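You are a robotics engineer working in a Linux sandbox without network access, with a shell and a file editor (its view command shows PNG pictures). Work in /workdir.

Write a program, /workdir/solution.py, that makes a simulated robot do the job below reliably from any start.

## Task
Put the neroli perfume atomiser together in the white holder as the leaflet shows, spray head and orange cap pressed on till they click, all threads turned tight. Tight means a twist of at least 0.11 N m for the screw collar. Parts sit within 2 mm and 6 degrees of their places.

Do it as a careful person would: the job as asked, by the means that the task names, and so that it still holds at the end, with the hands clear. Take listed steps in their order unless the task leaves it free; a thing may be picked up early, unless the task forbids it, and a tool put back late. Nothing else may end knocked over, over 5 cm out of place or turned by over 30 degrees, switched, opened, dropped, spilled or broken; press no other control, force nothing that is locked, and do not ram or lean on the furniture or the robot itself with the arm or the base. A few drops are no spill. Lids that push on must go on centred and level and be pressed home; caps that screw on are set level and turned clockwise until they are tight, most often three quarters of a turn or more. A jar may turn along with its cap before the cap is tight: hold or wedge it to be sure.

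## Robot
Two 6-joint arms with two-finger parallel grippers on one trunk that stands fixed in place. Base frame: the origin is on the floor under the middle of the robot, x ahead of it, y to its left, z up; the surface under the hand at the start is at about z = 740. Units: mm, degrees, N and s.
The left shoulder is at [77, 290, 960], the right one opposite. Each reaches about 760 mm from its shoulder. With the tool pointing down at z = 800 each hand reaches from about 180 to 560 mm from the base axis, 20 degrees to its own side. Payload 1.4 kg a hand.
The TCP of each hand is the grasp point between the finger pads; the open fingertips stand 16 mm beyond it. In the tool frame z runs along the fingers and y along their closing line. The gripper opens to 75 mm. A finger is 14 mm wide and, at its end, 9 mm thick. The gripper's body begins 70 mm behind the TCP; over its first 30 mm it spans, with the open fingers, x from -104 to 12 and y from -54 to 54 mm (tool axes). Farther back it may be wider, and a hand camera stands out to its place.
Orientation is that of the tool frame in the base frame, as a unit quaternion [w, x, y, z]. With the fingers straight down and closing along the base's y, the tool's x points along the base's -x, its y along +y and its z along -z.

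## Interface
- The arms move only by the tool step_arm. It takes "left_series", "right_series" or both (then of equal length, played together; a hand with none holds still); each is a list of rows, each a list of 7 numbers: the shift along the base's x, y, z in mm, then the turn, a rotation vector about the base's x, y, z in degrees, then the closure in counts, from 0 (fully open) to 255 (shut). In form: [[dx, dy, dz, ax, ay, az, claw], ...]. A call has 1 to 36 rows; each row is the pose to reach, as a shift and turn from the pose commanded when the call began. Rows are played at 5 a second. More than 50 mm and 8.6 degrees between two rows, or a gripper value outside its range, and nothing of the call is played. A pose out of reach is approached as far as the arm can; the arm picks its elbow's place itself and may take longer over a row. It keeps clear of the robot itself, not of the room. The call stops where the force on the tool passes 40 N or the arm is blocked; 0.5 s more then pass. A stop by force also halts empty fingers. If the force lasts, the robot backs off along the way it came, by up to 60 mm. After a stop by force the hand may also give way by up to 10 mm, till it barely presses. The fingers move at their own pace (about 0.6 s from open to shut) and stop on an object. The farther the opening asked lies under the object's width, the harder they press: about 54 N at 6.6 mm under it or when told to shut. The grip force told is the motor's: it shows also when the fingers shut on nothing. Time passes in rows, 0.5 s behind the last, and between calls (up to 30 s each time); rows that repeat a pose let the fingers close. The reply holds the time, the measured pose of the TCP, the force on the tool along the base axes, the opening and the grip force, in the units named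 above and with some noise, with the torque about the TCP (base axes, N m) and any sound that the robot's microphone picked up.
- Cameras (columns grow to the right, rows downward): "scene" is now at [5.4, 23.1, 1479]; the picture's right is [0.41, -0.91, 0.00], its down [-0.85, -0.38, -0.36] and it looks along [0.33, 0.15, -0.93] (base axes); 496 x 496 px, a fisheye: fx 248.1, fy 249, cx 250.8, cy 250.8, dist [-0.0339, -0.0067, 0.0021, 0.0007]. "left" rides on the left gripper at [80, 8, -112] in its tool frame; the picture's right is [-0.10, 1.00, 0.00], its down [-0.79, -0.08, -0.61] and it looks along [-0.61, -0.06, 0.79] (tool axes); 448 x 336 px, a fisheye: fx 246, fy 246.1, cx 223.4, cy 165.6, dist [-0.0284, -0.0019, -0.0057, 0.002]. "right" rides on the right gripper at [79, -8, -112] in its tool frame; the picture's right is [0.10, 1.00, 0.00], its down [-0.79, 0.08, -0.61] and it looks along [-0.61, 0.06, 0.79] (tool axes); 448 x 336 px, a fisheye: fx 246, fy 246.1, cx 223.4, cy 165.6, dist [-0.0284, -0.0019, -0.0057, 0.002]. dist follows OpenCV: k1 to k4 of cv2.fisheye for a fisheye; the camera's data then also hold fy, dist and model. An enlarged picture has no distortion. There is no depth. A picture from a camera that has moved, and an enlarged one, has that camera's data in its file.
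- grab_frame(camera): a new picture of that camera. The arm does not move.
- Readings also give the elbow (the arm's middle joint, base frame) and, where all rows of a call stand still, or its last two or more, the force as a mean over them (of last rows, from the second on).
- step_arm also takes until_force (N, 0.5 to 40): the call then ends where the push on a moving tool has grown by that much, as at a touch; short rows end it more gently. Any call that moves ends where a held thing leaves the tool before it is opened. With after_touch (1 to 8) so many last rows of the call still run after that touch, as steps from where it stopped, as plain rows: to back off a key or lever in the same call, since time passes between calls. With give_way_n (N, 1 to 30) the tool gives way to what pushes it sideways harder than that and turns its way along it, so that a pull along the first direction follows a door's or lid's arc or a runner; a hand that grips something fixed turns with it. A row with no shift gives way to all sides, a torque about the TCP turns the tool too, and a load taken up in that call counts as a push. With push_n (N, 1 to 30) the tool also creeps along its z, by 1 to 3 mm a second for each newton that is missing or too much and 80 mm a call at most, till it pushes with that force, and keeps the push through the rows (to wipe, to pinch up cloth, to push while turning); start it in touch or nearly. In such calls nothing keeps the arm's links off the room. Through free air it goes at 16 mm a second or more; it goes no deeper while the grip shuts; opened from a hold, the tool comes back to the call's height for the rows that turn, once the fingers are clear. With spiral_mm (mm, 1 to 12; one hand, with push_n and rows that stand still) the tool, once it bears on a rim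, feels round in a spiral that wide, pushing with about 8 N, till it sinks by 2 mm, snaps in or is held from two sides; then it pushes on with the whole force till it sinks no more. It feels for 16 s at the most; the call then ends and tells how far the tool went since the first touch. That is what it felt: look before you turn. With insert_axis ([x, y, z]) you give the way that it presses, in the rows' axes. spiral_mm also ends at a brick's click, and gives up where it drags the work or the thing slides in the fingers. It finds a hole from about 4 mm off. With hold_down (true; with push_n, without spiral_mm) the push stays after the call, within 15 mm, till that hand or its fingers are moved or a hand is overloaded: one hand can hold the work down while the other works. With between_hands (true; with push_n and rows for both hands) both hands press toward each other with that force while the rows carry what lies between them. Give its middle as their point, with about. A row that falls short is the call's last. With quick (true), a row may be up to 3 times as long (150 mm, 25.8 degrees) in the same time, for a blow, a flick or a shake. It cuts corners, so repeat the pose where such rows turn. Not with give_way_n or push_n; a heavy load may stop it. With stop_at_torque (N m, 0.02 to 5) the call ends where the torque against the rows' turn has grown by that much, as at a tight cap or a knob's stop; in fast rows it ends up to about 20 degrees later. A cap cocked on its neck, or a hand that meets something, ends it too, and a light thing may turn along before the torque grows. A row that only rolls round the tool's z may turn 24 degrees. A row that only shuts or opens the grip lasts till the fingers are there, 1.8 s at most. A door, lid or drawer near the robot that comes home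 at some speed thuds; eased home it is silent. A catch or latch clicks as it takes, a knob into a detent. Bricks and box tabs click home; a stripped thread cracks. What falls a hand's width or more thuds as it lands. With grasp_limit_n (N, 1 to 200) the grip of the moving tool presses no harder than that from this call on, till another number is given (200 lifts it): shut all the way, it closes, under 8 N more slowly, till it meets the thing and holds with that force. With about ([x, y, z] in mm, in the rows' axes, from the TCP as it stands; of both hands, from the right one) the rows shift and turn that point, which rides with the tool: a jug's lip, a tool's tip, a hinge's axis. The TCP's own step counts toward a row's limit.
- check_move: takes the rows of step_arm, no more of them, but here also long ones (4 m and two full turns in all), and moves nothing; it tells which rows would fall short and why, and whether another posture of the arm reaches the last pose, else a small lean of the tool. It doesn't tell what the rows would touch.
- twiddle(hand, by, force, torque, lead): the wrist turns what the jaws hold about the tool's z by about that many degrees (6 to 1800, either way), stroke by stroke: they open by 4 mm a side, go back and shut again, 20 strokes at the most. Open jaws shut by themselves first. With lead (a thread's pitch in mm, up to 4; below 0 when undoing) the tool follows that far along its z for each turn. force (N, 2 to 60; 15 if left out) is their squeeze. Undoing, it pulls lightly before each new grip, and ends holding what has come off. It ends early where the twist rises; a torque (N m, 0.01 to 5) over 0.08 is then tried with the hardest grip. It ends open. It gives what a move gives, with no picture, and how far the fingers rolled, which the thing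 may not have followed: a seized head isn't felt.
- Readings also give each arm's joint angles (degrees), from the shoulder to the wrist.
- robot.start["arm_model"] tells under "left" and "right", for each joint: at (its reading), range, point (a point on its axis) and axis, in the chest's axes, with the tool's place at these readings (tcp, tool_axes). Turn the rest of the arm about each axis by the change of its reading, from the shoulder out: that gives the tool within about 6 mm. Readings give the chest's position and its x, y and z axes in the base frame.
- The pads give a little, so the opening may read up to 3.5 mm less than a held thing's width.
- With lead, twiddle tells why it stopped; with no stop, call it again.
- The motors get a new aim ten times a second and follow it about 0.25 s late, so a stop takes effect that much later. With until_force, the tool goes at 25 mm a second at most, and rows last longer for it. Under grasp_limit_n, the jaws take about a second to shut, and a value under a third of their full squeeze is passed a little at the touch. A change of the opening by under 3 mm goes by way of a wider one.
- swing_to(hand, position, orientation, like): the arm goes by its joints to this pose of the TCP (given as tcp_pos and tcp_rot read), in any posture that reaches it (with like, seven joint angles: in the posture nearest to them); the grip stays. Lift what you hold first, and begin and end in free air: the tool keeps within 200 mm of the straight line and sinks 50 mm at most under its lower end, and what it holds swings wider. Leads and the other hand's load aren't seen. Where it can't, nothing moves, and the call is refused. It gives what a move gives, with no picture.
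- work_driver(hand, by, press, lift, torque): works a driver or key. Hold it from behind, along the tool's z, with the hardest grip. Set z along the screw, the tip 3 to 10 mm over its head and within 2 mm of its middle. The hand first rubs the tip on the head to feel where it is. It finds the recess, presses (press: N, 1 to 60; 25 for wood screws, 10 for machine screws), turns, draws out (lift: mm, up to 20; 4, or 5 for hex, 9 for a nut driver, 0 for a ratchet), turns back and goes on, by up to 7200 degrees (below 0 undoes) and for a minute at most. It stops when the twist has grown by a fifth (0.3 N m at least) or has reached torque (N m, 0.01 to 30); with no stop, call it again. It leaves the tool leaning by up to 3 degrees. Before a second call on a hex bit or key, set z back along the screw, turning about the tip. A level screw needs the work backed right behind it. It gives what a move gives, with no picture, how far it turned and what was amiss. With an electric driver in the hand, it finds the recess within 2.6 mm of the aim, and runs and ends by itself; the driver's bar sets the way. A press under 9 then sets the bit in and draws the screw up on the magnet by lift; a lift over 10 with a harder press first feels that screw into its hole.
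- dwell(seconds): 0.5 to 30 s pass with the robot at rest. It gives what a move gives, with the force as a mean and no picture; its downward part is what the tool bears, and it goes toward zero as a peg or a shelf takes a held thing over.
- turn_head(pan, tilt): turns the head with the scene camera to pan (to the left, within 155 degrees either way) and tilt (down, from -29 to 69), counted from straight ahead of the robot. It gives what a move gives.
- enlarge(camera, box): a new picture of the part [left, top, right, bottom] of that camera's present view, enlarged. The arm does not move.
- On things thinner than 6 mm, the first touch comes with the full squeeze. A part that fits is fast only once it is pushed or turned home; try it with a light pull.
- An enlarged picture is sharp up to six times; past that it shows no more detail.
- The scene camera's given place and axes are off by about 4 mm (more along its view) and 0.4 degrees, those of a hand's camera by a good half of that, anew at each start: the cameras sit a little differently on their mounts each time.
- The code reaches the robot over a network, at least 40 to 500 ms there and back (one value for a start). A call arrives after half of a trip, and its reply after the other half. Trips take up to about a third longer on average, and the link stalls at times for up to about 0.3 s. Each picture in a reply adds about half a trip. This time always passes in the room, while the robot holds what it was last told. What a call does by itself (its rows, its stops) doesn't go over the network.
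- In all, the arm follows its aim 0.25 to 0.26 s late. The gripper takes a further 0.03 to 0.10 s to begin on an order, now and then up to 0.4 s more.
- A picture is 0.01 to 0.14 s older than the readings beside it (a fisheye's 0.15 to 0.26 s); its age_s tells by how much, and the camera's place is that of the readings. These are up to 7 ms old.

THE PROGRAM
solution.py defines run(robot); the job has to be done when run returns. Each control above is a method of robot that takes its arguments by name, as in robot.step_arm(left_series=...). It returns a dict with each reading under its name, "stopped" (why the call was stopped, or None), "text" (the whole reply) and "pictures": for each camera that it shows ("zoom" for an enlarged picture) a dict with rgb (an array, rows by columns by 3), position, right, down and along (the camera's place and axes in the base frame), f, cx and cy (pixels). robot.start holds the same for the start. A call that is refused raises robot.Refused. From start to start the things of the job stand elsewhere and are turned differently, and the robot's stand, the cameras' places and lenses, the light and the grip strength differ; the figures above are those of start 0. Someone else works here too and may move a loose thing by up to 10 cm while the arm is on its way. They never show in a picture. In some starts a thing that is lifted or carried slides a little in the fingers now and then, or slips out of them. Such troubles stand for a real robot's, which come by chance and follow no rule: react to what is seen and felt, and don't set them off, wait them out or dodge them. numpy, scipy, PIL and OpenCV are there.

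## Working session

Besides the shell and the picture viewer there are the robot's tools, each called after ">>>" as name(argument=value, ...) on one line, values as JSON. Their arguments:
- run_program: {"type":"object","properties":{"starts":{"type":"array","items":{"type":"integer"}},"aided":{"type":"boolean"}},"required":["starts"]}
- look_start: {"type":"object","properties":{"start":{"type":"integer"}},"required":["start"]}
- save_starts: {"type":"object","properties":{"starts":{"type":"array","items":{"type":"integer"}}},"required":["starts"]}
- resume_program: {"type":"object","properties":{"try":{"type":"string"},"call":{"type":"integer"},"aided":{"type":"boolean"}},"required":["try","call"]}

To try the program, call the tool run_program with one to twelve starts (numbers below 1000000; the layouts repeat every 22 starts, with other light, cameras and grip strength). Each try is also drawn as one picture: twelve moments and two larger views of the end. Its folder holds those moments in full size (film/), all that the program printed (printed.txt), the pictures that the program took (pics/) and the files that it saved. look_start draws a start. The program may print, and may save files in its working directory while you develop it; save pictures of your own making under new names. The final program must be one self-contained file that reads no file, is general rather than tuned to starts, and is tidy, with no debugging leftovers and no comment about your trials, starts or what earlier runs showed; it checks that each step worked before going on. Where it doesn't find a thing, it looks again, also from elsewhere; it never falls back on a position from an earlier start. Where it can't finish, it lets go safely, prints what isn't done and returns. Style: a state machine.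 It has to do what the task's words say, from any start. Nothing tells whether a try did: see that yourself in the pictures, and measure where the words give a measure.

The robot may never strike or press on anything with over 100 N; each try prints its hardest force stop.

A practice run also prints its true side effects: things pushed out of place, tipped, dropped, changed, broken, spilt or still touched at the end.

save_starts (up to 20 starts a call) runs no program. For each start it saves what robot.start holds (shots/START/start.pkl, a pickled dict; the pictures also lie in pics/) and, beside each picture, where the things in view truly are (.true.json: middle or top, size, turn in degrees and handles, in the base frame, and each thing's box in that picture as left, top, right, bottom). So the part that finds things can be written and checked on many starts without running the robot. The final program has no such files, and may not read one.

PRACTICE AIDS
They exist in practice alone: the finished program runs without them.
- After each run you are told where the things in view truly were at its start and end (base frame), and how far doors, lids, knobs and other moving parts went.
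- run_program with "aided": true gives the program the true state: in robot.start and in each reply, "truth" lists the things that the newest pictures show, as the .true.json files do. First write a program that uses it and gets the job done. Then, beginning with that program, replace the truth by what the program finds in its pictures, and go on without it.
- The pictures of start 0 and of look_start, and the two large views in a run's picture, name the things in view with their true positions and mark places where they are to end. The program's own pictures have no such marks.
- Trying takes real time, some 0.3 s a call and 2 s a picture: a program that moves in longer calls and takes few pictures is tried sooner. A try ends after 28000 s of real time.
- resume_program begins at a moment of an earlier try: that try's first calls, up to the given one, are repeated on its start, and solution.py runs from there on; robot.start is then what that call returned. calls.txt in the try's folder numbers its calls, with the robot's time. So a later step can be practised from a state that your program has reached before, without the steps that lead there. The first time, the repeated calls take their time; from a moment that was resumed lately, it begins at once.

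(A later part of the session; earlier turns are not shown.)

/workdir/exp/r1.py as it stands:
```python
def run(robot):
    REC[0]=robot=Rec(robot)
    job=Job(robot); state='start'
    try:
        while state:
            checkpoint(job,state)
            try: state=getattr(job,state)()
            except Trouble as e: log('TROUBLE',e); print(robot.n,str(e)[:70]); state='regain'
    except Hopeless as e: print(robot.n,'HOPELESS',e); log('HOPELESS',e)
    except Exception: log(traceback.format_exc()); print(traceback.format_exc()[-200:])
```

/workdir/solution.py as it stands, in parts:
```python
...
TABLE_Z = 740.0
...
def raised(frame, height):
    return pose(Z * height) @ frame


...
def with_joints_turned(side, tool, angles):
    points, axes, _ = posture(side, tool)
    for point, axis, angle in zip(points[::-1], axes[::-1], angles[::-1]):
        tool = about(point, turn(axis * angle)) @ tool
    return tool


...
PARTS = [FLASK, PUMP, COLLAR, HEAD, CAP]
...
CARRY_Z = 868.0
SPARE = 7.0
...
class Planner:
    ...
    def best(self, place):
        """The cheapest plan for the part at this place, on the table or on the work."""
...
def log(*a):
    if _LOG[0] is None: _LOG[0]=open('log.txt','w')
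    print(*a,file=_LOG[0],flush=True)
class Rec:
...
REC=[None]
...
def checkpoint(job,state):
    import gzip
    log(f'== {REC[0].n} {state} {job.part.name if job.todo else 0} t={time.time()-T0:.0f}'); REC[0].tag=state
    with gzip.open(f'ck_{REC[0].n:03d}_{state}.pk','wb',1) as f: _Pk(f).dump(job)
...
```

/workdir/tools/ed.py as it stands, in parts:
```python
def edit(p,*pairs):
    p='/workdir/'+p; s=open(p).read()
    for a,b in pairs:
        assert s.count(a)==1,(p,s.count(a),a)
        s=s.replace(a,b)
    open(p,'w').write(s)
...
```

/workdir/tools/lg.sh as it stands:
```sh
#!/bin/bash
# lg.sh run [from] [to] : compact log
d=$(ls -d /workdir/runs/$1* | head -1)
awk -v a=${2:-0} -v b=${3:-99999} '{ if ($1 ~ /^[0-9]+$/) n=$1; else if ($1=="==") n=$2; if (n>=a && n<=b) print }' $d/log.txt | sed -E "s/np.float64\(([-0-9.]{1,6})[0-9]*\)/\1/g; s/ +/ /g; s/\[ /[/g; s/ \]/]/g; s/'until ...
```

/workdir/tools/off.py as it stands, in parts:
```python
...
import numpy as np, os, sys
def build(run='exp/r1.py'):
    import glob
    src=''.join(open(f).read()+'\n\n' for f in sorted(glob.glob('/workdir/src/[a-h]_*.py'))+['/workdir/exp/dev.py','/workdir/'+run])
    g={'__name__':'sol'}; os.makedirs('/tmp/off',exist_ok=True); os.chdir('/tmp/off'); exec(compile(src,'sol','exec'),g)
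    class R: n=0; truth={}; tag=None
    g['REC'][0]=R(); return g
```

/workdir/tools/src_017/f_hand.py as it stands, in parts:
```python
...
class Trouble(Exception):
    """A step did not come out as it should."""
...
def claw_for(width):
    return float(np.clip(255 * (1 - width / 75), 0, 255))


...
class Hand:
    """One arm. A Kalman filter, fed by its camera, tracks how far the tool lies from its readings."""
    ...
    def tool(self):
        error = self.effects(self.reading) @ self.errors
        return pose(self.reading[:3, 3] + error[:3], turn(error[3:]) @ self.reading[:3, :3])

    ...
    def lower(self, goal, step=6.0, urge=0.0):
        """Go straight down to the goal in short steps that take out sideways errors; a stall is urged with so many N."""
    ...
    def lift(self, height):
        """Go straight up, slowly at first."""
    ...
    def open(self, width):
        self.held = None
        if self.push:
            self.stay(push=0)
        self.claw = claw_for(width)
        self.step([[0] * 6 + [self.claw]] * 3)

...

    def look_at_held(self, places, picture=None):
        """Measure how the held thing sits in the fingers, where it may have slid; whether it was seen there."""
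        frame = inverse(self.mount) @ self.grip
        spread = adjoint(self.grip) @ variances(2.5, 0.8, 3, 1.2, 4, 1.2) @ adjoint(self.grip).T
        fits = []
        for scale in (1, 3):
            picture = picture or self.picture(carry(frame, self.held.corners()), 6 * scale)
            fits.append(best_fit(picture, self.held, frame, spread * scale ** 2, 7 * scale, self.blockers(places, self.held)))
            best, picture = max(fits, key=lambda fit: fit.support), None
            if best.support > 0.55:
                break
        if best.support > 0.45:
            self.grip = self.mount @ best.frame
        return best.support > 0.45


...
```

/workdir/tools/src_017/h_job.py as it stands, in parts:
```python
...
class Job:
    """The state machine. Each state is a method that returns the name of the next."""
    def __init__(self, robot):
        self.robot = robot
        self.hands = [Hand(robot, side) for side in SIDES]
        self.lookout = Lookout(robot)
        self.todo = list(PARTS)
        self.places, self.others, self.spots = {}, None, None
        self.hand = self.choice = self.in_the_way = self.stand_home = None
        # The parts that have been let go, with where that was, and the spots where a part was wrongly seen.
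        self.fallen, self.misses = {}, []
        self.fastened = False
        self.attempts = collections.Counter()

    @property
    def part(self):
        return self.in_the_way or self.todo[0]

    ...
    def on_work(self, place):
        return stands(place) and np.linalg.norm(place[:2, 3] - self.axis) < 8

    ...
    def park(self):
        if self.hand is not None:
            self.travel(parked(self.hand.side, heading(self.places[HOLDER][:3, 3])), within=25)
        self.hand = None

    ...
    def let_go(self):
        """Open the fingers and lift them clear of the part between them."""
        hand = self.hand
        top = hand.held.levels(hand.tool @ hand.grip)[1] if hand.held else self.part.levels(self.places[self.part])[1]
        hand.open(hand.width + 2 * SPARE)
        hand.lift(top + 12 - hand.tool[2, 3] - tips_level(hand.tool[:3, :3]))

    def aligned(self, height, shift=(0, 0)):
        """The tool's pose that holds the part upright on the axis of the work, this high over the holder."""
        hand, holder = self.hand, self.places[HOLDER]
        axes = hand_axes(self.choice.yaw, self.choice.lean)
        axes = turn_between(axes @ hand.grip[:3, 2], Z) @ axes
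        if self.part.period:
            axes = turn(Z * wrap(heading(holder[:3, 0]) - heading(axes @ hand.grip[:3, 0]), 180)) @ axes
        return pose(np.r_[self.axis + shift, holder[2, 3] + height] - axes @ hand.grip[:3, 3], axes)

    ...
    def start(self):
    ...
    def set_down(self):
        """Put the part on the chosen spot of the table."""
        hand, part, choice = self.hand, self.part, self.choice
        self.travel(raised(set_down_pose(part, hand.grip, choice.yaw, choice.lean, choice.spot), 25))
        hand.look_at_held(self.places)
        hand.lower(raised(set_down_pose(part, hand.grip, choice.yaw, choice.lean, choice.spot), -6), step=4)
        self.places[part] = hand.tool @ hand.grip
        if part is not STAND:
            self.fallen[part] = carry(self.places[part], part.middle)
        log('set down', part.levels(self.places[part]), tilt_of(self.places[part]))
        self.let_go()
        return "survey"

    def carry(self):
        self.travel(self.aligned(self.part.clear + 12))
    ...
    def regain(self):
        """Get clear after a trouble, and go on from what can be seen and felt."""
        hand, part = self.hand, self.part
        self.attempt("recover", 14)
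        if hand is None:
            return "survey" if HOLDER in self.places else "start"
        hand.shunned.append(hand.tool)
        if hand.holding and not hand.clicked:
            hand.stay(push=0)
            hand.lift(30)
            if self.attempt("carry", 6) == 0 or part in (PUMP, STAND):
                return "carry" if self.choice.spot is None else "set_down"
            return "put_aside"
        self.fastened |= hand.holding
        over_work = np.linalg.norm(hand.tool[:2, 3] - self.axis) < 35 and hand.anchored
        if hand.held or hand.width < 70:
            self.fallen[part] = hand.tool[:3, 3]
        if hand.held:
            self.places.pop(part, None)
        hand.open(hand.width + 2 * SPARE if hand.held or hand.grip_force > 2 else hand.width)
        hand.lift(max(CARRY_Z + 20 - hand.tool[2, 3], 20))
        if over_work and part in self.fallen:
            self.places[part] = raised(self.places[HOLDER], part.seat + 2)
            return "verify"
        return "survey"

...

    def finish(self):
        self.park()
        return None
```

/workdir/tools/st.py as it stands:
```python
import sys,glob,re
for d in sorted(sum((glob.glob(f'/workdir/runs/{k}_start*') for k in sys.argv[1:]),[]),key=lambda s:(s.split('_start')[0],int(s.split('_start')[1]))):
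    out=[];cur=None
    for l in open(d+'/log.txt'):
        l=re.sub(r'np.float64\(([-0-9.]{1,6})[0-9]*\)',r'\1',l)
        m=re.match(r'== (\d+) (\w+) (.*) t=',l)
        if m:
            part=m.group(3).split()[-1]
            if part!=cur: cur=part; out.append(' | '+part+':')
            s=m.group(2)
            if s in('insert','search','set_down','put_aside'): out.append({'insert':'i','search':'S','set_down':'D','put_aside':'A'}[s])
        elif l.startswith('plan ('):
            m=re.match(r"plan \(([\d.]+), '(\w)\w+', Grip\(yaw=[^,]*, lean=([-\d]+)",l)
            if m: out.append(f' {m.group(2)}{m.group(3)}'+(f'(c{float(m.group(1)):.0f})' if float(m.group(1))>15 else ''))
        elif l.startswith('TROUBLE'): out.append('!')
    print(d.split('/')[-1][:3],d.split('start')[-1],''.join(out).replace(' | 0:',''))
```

```bash
cd /workdir; cat > /tmp/e.py <<'E'
from ed import *
edit('src/f_hand.py',('''    def look_at_held(self, places, picture=None):
        """Measure how the held thing sits in the fingers, where it may have slid; whether it was seen there."""
''','''    def look_at_held(self, places, picture=None):
        """Measure how the held thing sits in the fingers, where it may have slid; whether it is there, or else hidden."""
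'''),('''            if best.support > 0.55:
                break
        if best.support > 0.45:
''','''            if best.count < 12:
                return True
            if best.support > 0.55:
                break
        if best.support > 0.45:
'''))
edit('src/h_job.py',('''        self.attempts = collections.Counter()
''','''        self.attempts = collections.Counter()
        self.retreats = 0
'''),('''        self.let_go()
        return "survey"

    def carry''','''        self.let_go()
        return "finish" if self.retreats else "survey"

    def carry'''),('''    def finish(self):
        self.park()
        return None
''','''    def give_up(self):
        """Set down what is held, on a bare spot or else right where it is, and let go."""
        hand = self.hand
        self.retreats += 1
        if hand is None or self.retreats > 3:
            return "report"
        if hand.holding and not hand.clicked:
            if self.retreats == 1 and not self.on_work(hand.tool @ hand.grip):
                return "put_aside"
            hand.lower(raised(hand.tool, TABLE_Z - hand.tool[2, 3]))
        self.withdraw()
        return "finish"

    def finish(self):
        self.park()
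        return "report"

    def report(self):
        if self.todo:
            print("Not done: still to be fitted are the " + ", the ".join(part.name for part in self.todo) + ".")
        else:
            print("Done: the atomiser is put together.")
'''),('''        hand.open(hand.width + 2 * SPARE if hand.held or hand.grip_force > 2 else hand.width)
        hand.lift(max(CARRY_Z + 20 - hand.tool[2, 3], 20))
''','''        self.withdraw()
'''),('''    def aligned(self''','''    def withdraw(self):
        """Loosen the fingers and rise to carrying height."""
        hand = self.hand
        hand.open(hand.width + 2 * SPARE if hand.held or hand.grip_force > 2 else hand.width)
        hand.lift(max(CARRY_Z + 20 - hand.tool[2, 3], 20))

    def aligned(self'''))
open('src/i_run.py','w').write('''

def run(robot):
    job, state = Job(robot), "start"
    while state:
        try:
            state = getattr(job, state)()
        except Exception as trouble:
            print(f"{state}: {trouble}")
            state = "give_up" if job.retreats or isinstance(trouble, Hopeless) or not job.todo else "regain"
''')
open('exp/r1.py','w').write('''def run(robot):
    REC[0]=robot=Rec(robot)
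    job=Job(robot); state='start'; JOB[0]=job
    while state:
        checkpoint(job,state)
        try: state=getattr(job,state)()
        except Exception as e:
            log('TROUBLE',e); print(robot.n,state,str(e)[:70])
            if not isinstance(e,(Trouble,Hopeless)): log(traceback.format_exc()); print('EXC')
            state = "give_up" if job.retreats or isinstance(e, Hopeless) or not job.todo else "regain"
JOB=[None]
''')
open('exp/r3.py','w').write(open('exp/r1.py').read()+'''
# practice only: open the fingers in mid-carry, to exercise the recovery
import random,re
_rng=random.Random(os.getcwd()); _start=int(re.findall(r'start(\\d+)',os.getcwd())[-1]) if 'start' in os.getcwd() else random.randrange(100)
_DROPS={PARTS[_start%5]:0,PARTS[(_start+1+_start//5%4)%5]:0}
_step=Hand.step
def _dropping_step(self,rows,**options):
    job=JOB[0]; tag=REC[0].tag
    if self.held in _DROPS and tag in('grasp','carry','insert') and len(rows)>1 and self.tool[2,3]>job.places[self.held][2,3]+self.held.tip_height+8 and not options:
        if _rng.random()<0.3 or tag=='insert':
            del _DROPS[self.held]; rows=np.array(rows); k=_rng.randrange(len(rows))
            rows=np.r_[rows[:k+1],rows[k:k+1],rows[k:k+1]]; rows[k:,6]=claw_for(self.width+7)
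            log('DROP',self.held.name,tag,self.tool[:3,3]); print('DROP',self.held.name)
            _step(self,rows); r=_step(self,[[0]*6+[255]]*4); self.command=with_joints_turned(self.side,self.reading,self.sag)
            raise Trouble(f"the {self.held.name} slipped in the fingers")
    return _step(self,rows,**options)
Hand.step=_dropping_step
''')
E
tools/py /tmp/e.py; cat tools/dev.sh; tools/dev.sh exp/r3.py; tools/py -c "import ast;ast.parse(open('solution.py').read())"
```

```text
#!/bin/bash
cd /workdir; tools/mk.sh src/[a-h]_*.py exp/dev.py "$@"
```

>>> run_program(starts=[34,45,47,48,49,50,51,52,53,56], aided=true)

```text
start 34: the program ran to its end; ended at 955 s after 649 calls; force stops 0; side effects: none; picture: runs/020_start34/film.png
truly, at the start (base frame, mm): neroli flask middle [613.0, -7.0, 780.0], turned 94.0 degrees; spray pump middle [556.0, 160.0, 797.0], turned -93.0 degrees; screw collar middle [454.0, -183.0, 748.0], turned 135.0 degrees; spray head middle [540.0, 39.0, 747.0], turned -53.0 degrees; perfume overcap middle [547.0, 91.0, 761.0], turned -71.0 degrees; orange lipstick refill middle [436.0, 344.0, 779.0], turned -90.0 degrees; red lipstick refill middle [436.0, 296.0, 779.0], turned -90.0 degrees; purple lipstick refill middle [484.0, 344.0, 779.0], turned -90.0 degrees; refill holder middle [460.0, 320.0, 754.0], turned -90.0 degrees; pink lipstick refill middle [484.0, 296.0, 779.0], turned -90.0 degrees; black tester stand middle [470.0, 640.0, 753.0], turned -90.0 degrees; cream header sign middle [580.0, 290.0, 795.0], turned -90.0 degrees; pump holder middle [556.0, 160.0, 781.0], turned -93.0 degrees; slotted sign holder middle [580.0, 290.0, 749.0], turned -90.0 degrees
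truly, at the end (base frame, mm): neroli flask middle [470.0, 25.0, 788.0], turned 90.0 degrees; spray pump middle [471.0, 25.0, 804.0], turned -117.0 degrees; screw collar middle [470.0, 25.0, 826.0], turned 112.0 degrees; spray head middle [471.0, 25.0, 849.0], turned -17.0 degrees; perfume overcap middle [470.0, 25.0, 842.0], turned -60.0 degrees; orange lipstick refill middle [436.0, 344.0, 779.0], turned -90.0 degrees; refill holder middle [460.0, 320.0, 754.0], turned -90.0 degrees; pink lipstick refill middle [484.0, 296.0, 779.0], turned -90.0 degrees; black tester stand middle [470.0, 640.0, 753.0], turned -90.0 degrees
DROP collar
233 carry the collar slipped in the fingers
447 grasp the fingers met something beside the orange cap
476 grasp the fingers met something beside the orange cap
550 grasp the fingers met something beside the orange cap
DROP orange cap
584 grasp the orange cap slipped in the fingers
Done: the atomiser is put together.

start 45: the program ran to its end; ended at 1060 s after 713 calls; force stops 0; side effects: none; picture: runs/020_start45/film.png
truly, at the start (base frame, mm): neroli flask middle [421.0, 184.0, 780.0], turned 72.0 degrees; spray pump middle [563.0, 44.0, 797.0], turned -65.0 degrees; screw collar middle [306.0, -123.0, 748.0], turned -130.0 degrees; spray head middle [391.0, 36.0, 747.0], turned -145.0 degrees; perfume overcap middle [553.0, -36.0, 761.0], turned 123.0 degrees; red lipstick refill middle [436.0, 296.0, 779.0], turned -90.0 degrees; pink lipstick refill middle [484.0, 296.0, 779.0], turned -90.0 degrees; orange lipstick refill middle [436.0, 344.0, 779.0], turned -90.0 degrees; refill holder middle [460.0, 320.0, 754.0], turned -90.0 degrees; pump holder middle [563.0, 44.0, 781.0], turned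 -65.0 degrees; purple lipstick refill middle [484.0, 344.0, 779.0], turned -90.0 degrees; cream header sign middle [580.0, 290.0, 795.0], turned -90.0 degrees; slotted sign holder middle [580.0, 290.0, 749.0], turned -90.0 degrees
truly, at the end (base frame, mm): neroli flask middle [470.0, 25.0, 788.0], turned -90.0 degrees; spray pump middle [470.0, 24.0, 804.0], turned -78.0 degrees; screw collar middle [470.0, 25.0, 826.0], turned -155.0 degrees; spray head middle [470.0, 24.0, 849.0], turned -167.0 degrees; perfume overcap middle [470.0, 25.0, 842.0], turned 134.0 degrees; orange lipstick refill middle [436.0, 344.0, 779.0], turned -90.0 degrees; red lipstick refill middle [436.0, 296.0, 779.0], turned -90.0 degrees; refill holder middle [460.0, 320.0, 754.0], turned -90.0 degrees; black tester stand middle [470.0, 640.0, 753.0], turned -90.0 degrees; cream header sign middle [580.0, 290.0, 795.0], turned -90.0 degrees
DROP flask
45 grasp the flask slipped in the fingers
51 carry the left hand met something on its way
102 carry the flask slipped in the fingers
236 carry the flask slipped in the fingers
DROP collar
425 grasp the collar slipped in the fingers
643 approach the orange cap isn't where it was seen
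Done: the atomiser is put together.

start 47: the program ran to its end; ended at 1368 s after 848 calls; force stops 0; side effects: none; picture: runs/020_start47/film.png
truly, at the start (base frame, mm): neroli flask middle [424.0, -215.0, 780.0], turned -147.0 degrees; screw collar middle [286.0, -346.0, 748.0], turned -56.0 degrees; spray head middle [573.0, -306.0, 747.0], turned -136.0 degrees; perfume overcap middle [516.0, -464.0, 761.0], turned 152.0 degrees; pump holder middle [537.0, -181.0, 781.0], turned -96.0 degrees; red lipstick refill middle [588.0, -99.0, 779.0], turned -135.0 degrees; orange lipstick refill middle [622.0, -65.0, 779.0], turned -135.0 degrees; pink lipstick refill middle [622.0, -133.0, 779.0], turned -135.0 degrees; refill holder middle [622.0, -99.0, 754.0], turned -135.0 degrees; purple lipstick refill middle [656.0, -99.0, 779.0], turned -135.0 degrees
truly, at the end (base frame, mm): neroli flask middle [421.0, -315.0, 788.0], turned -136.0 degrees; spray pump middle [537.0, -181.0, 797.0], turned -96.0 degrees; screw collar middle [421.0, -315.0, 826.0], turned 6.0 degrees; spray head middle [418.0, -313.0, 841.0], turned -106.0 degrees; perfume overcap middle [516.0, -464.0, 761.0], turned 152.0 degrees; supply carton middle [198.0, -813.0, 785.0], turned -131.0 degrees
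124 approach the pump isn't where it was seen
147 approach the pump isn't where it was seen
170 approach the right hand met something on its way
DROP collar
218 insert the collar slipped in the fingers
837 insert 26 tries to insert the spray head failed
Not done: still to be fitted are the spray head, the orange cap.

start 48: the program ran to its end; ended at 1857 s after 1184 calls; force stops 0; side effects: none; picture: runs/020_start48/film.png
truly, at the start (base frame, mm): neroli flask middle [347.0, 127.0, 780.0], turned 113.0 degrees; spray pump middle [468.0, 112.0, 797.0], turned -112.0 degrees; screw collar middle [509.0, -144.0, 748.0], turned 84.0 degrees; spray head middle [551.0, 7.0, 747.0], turned -147.0 degrees; perfume overcap middle [529.0, -45.0, 761.0], turned -160.0 degrees; pump holder middle [468.0, 112.0, 781.0], turned -112.0 degrees; red lipstick refill middle [436.0, 246.0, 779.0], turned -90.0 degrees; orange lipstick refill middle [436.0, 294.0, 779.0], turned -90.0 degrees; pink lipstick refill middle [484.0, 246.0, 779.0], turned -90.0 degrees; refill holder middle [460.0, 270.0, 754.0], turned -90.0 degrees; purple lipstick refill middle [484.0, 294.0, 779.0], turned -90.0 degrees; cream header sign middle [580.0, 240.0, 795.0], turned -90.0 degrees; slotted sign holder middle [580.0, 240.0, 749.0], turned -90.0 degrees
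truly, at the end (base frame, mm): neroli flask middle [470.0, -25.0, 788.0], turned -91.0 degrees; spray pump middle [470.0, -25.0, 804.0], turned -126.0 degrees; screw collar middle [470.0, -25.0, 826.0], turned 95.0 degrees; spray head middle [380.0, -71.0, 747.0], turned 69.0 degrees; perfume overcap middle [623.0, -82.0, 761.0], turned 155.0 degrees; orange lipstick refill middle [436.0, 294.0, 779.0], turned -90.0 degrees; red lipstick refill middle [436.0, 246.0, 779.0], turned -90.0 degrees; refill holder middle [460.0, 270.0, 754.0], turned -90.0 degrees; pink lipstick refill middle [484.0, 246.0, 779.0], turned -90.0 degrees; black tester stand middle [470.0, 590.0, 753.0], turned -90.0 degrees; pump holder middle [469.0, 112.0, 781.0], turned -112.0 degrees; cream header sign middle [580.0, 240.0, 795.0], turned -90.0 degrees
DROP flask
51 carry the flask slipped in the fingers
88 grasp the fingers met something beside the flask
444 approach the spray head isn't where it was seen
468 approach the spray head isn't where it was seen
DROP spray head
604 carry the spray head slipped in the fingers
1167 insert 26 tries to insert the spray head failed
Not done: still to be fitted are the spray head, the orange cap.

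start 49: the program ran to its end; ended at 1525 s after 923 calls; force stops 0; side effects: none; picture: runs/020_start49/film.png
truly, at the start (base frame, mm): neroli flask middle [452.0, -321.0, 780.0], turned 135.0 degrees; spray pump middle [559.0, -286.0, 797.0], turned -159.0 degrees; screw collar middle [324.0, -201.0, 748.0], turned -146.0 degrees; spray head middle [497.0, -406.0, 747.0], turned -167.0 degrees; perfume overcap middle [422.0, -438.0, 761.0], turned 30.0 degrees; red lipstick refill middle [553.0, -64.0, 779.0], turned -135.0 degrees; pump holder middle [559.0, -286.0, 781.0], turned -159.0 degrees; orange lipstick refill middle [587.0, -30.0, 779.0], turned -135.0 degrees; pink lipstick refill middle [587.0, -98.0, 779.0], turned -135.0 degrees; refill holder middle [587.0, -64.0, 754.0], turned -135.0 degrees; leaflet middle [645.0, -503.0, 873.0], turned -128.0 degrees; purple lipstick refill middle [621.0, -64.0, 779.0], turned -135.0 degrees; cream header sign middle [651.0, -170.0, 795.0], turned -135.0 degrees; supply carton middle [163.0, -778.0, 785.0], turned -131.0 degrees
truly, at the end (base frame, mm): neroli flask middle [385.0, -279.0, 788.0], turned 44.0 degrees; screw collar middle [385.0, -279.0, 826.0], turned 172.0 degrees; spray head middle [385.0, -280.0, 849.0], turned 158.0 degrees; perfume overcap middle [385.0, -279.0, 842.0], turned 42.0 degrees; supply carton middle [163.0, -778.0, 785.0], turned -131.0 degrees
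50 carry the flask slipped in the fingers
DROP pump
146 grasp the pump slipped in the fingers
159 insert the right hand met something on its way
191 insert the pump slipped in the fingers
262 grasp the fingers met something beside the pump
291 grasp the fingers met something beside the pump
321 grasp the fingers met something beside the pump
395 grasp the fingers met something beside the pump
427 grasp the fingers met something beside the pump
502 grasp the fingers met something beside the pump
572 approach the pump isn't where it was seen
DROP orange cap
858 carry the orange cap slipped in the fingers
Done: the atomiser is put together.

start 50: the program ran to its end; ended at 1040 s after 622 calls; force stops 0; side effects: none; picture: runs/020_start50/film.png
truly, at the start (base frame, mm): neroli flask middle [454.0, -268.0, 780.0], turned -126.0 degrees; spray pump middle [572.0, -272.0, 797.0], turned -146.0 degrees; screw collar middle [417.0, -222.0, 748.0], turned -5.0 degrees; spray head middle [319.0, -222.0, 747.0], turned 121.0 degrees; perfume overcap middle [306.0, -455.0, 761.0], turned 60.0 degrees; red lipstick refill middle [624.0, -134.0, 779.0], turned -135.0 degrees; pump holder middle [572.0, -272.0, 781.0], turned -146.0 degrees; orange lipstick refill middle [658.0, -100.0, 779.0], turned -135.0 degrees; refill holder middle [658.0, -134.0, 754.0], turned -135.0 degrees; pink lipstick refill middle [658.0, -168.0, 779.0], turned -135.0 degrees
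truly, at the end (base frame, mm): neroli flask middle [456.0, -350.0, 788.0], turned -136.0 degrees; spray pump middle [572.0, -273.0, 797.0], turned -146.0 degrees; screw collar middle [456.0, -350.0, 826.0], turned -29.0 degrees; spray head middle [456.0, -351.0, 841.0], turned 61.0 degrees; perfume overcap middle [306.0, -455.0, 761.0], turned 60.0 degrees
DROP flask
56 carry the flask slipped in the fingers
173 approach the pump isn't where it was seen
199 approach the right hand met something on its way
230 approach the right hand met something on its way
261 approach the right hand met something on its way
DROP spray head
405 carry the spray head slipped in the fingers
452 approach the right hand met something on its way
477 approach the spray head isn't where it was seen
580 approach the spray head isn't where it was seen
605 approach the spray head isn't where it was seen
622 search 9 tries to search for the spray head failed
Not done: still to be fitted are the spray head, the orange cap.

start 51: the program ran to its end; ended at 361 s after 188 calls; force stops 0; side effects: none; picture: runs/020_start51/film.png
truly, at the start (base frame, mm): neroli flask middle [505.0, -353.0, 780.0], turned 6.0 degrees; screw collar middle [391.0, -218.0, 748.0], turned 80.0 degrees; spray head middle [294.0, -433.0, 747.0], turned 177.0 degrees; perfume overcap middle [387.0, -543.0, 761.0], turned -9.0 degrees; pump holder middle [547.0, -223.0, 781.0], turned -142.0 degrees; red lipstick refill middle [588.0, -99.0, 779.0], turned -135.0 degrees; orange lipstick refill middle [622.0, -65.0, 779.0], turned -135.0 degrees; pink lipstick refill middle [622.0, -133.0, 779.0], turned -135.0 degrees; refill holder middle [622.0, -99.0, 754.0], turned -135.0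 degrees; leaflet middle [683.0, -514.0, 873.0], turned -125.0 degrees; cream header sign middle [686.0, -205.0, 795.0], turned -135.0 degrees; purple lipstick refill middle [656.0, -99.0, 779.0], turned -135.0 degrees
truly, at the end (base frame, mm): neroli flask middle [421.0, -314.0, 788.0], turned 45.0 degrees; spray pump middle [547.0, -223.0, 797.0], turned -143.0 degrees; screw collar middle [391.0, -218.0, 748.0], turned 80.0 degrees; spray head middle [294.0, -433.0, 747.0], turned 177.0 degrees; perfume overcap middle [387.0, -543.0, 761.0], turned -9.0 degrees; supply carton middle [198.0, -813.0, 785.0], turned -131.0 degrees
DROP pump
113 grasp the pump slipped in the fingers
184 plan no hand can take the pump where it is
Not done: still to be fitted are the pump, the collar, the spray head, the orange cap.

start 52: the program ran to its end; ended at 1183 s after 654 calls; force stops 0; side effects: none; picture: runs/020_start52/film.png
truly, at the start (base frame, mm): neroli flask middle [419.0, -185.0, 780.0], turned -133.0 degrees; spray pump middle [551.0, -310.0, 797.0], turned -144.0 degrees; screw collar middle [451.0, -433.0, 748.0], turned 5.0 degrees; spray head middle [392.0, -476.0, 747.0], turned 166.0 degrees; perfume overcap middle [371.0, -286.0, 761.0], turned -78.0 degrees; pump holder middle [551.0, -310.0, 781.0], turned -144.0 degrees; red lipstick refill middle [588.0, -99.0, 779.0], turned -135.0 degrees; orange lipstick refill middle [622.0, -65.0, 779.0], turned -135.0 degrees; pink lipstick refill middle [622.0, -133.0, 779.0], turned -135.0 degrees; refill holder middle [622.0, -99.0, 754.0], turned -135.0 degrees; leaflet middle [664.0, -452.0, 873.0], turned -139.0 degrees; purple lipstick refill middle [656.0,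 -99.0, 779.0], turned -135.0 degrees
truly, at the end (base frame, mm): neroli flask middle [422.0, -315.0, 788.0], turned 45.0 degrees; spray pump middle [421.0, -314.0, 804.0], turned -136.0 degrees; screw collar middle [321.0, -660.0, 753.0], turned 125.0 degrees; spray head middle [383.0, -497.0, 747.0], turned 169.0 degrees; perfume overcap middle [371.0, -286.0, 761.0], turned -78.0 degrees; supply carton middle [198.0, -813.0, 785.0], turned -131.0 degrees
DROP flask
53 carry the flask slipped in the fingers
253 approach the collar isn't where it was seen
DROP collar
289 carry the collar slipped in the fingers
314 approach the collar isn't where it was seen
335 approach the collar isn't where it was seen
361 approach the collar isn't where it was seen
379 approach the collar isn't where it was seen
399 approach the collar isn't where it was seen
420 approach the collar isn't where it was seen
454 approach the collar isn't where it was seen
480 approach the collar isn't where it was seen
500 approach the collar isn't where it was seen
549 approach the collar isn't where it was seen
650 search 9 tries to search for the collar failed
Not done: still to be fitted are the collar, the spray head, the orange cap.

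start 53: the program ran to its end; ended at 605 s after 299 calls; force stops 0; side effects: none; picture: runs/020_start53/film.png
truly, at the start (base frame, mm): neroli flask middle [567.0, -279.0, 780.0], turned -76.0 degrees; spray pump middle [507.0, -187.0, 797.0], turned -132.0 degrees; screw collar middle [500.0, -425.0, 748.0], turned 45.0 degrees; spray head middle [332.0, -253.0, 747.0], turned -12.0 degrees; perfume overcap middle [416.0, -237.0, 761.0], turned 103.0 degrees; pump holder middle [507.0, -187.0, 781.0], turned -132.0 degrees; red lipstick refill middle [588.0, -99.0, 779.0], turned -135.0 degrees; orange lipstick refill middle [622.0, -65.0, 779.0], turned -135.0 degrees; pink lipstick refill middle [622.0, -133.0, 779.0], turned -135.0 degrees; refill holder middle [622.0, -99.0, 754.0], turned -135.0 degrees; purple lipstick refill middle [656.0, -99.0, 779.0], turned -135.0 degrees
truly, at the end (base frame, mm): neroli flask middle [420.0, -315.0, 788.0], turned -135.0 degrees; spray pump middle [508.0, -187.0, 797.0], turned -128.0 degrees; screw collar middle [500.0, -425.0, 748.0], turned 45.0 degrees; spray head middle [332.0, -253.0, 747.0], turned -12.0 degrees; perfume overcap middle [416.0, -237.0, 761.0], turned 103.0 degrees; supply carton middle [198.0, -813.0, 785.0], turned -131.0 degrees
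DROP pump
109 grasp the pump slipped in the fingers
228 approach the pump isn't where it was seen
263 approach the pump isn't where it was seen
295 search 9 tries to search for the pump failed
Not done: still to be fitted are the pump, the collar, the spray head, the orange cap.

start 56: the program ran to its end; ended at 1359 s after 712 calls; force stops 0; side effects: none; picture: runs/020_start56/film.png
truly, at the start (base frame, mm): neroli flask middle [613.0, -7.0, 780.0], turned 94.0 degrees; spray pump middle [556.0, 160.0, 797.0], turned -93.0 degrees; screw collar middle [454.0, -183.0, 748.0], turned 135.0 degrees; spray head middle [540.0, 39.0, 747.0], turned -53.0 degrees; perfume overcap middle [547.0, 91.0, 761.0], turned -71.0 degrees; red lipstick refill middle [436.0, 296.0, 779.0], turned -90.0 degrees; pink lipstick refill middle [484.0, 296.0, 779.0], turned -90.0 degrees; orange lipstick refill middle [436.0, 344.0, 779.0], turned -90.0 degrees; refill holder middle [460.0, 320.0, 754.0], turned -90.0 degrees; purple lipstick refill middle [484.0, 344.0, 779.0], turned -90.0 degrees; pump holder middle [556.0, 160.0, 781.0], turned -93.0 degrees; cream header sign middle [580.0, 290.0, 795.0], turned -90.0 degrees; slotted sign holder middle [580.0, 290.0, 749.0], turned -90.0 degrees
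truly, at the end (base frame, mm): neroli flask middle [470.0, 25.0, 788.0], turned 90.0 degrees; spray pump middle [555.0, 160.0, 797.0], turned -92.0 degrees; screw collar middle [454.0, -183.0, 748.0], turned 135.0 degrees; spray head middle [540.0, 39.0, 747.0], turned -53.0 degrees; perfume overcap middle [547.0, 91.0, 761.0], turned -71.0 degrees; orange lipstick refill middle [436.0, 344.0, 779.0], turned -90.0 degrees; red lipstick refill middle [436.0, 296.0, 779.0], turned -90.0 degrees; purple lipstick refill middle [484.0, 344.0, 779.0], turned -90.0 degrees; refill holder middle [460.0, 320.0, 754.0], turned -90.0 degrees; pink lipstick refill middle [484.0, 296.0, 779.0], turned -90.0 degrees; black tester stand middle [470.0, 640.0, 753.0], turned -90.0 degrees; cream header sign middle [580.0, 290.0, 795.0], turned -90.0 degrees
DROP flask
44 grasp the flask slipped in the fingers
DROP pump
168 grasp the pump slipped in the fingers
200 grasp the fingers didn't close on the pump
235 grasp the fingers didn't close on the pump
279 grasp the fingers didn't close on the pump
315 grasp the fingers didn't close on the pump
350 grasp the fingers didn't close on the pump
375 approach the pump isn't where it was seen
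410 grasp the fingers didn't close on the pump
450 grasp the fingers didn't close on the pump
486 approach the left hand met something on its way
553 grasp the fingers didn't close on the pump
581 approach the pump isn't where it was seen
626 approach the pump isn't where it was seen
707 search 9 tries to search for the pump failed
Not done: still to be fitted are the pump, the collar, the spray head, the orange cap.
```

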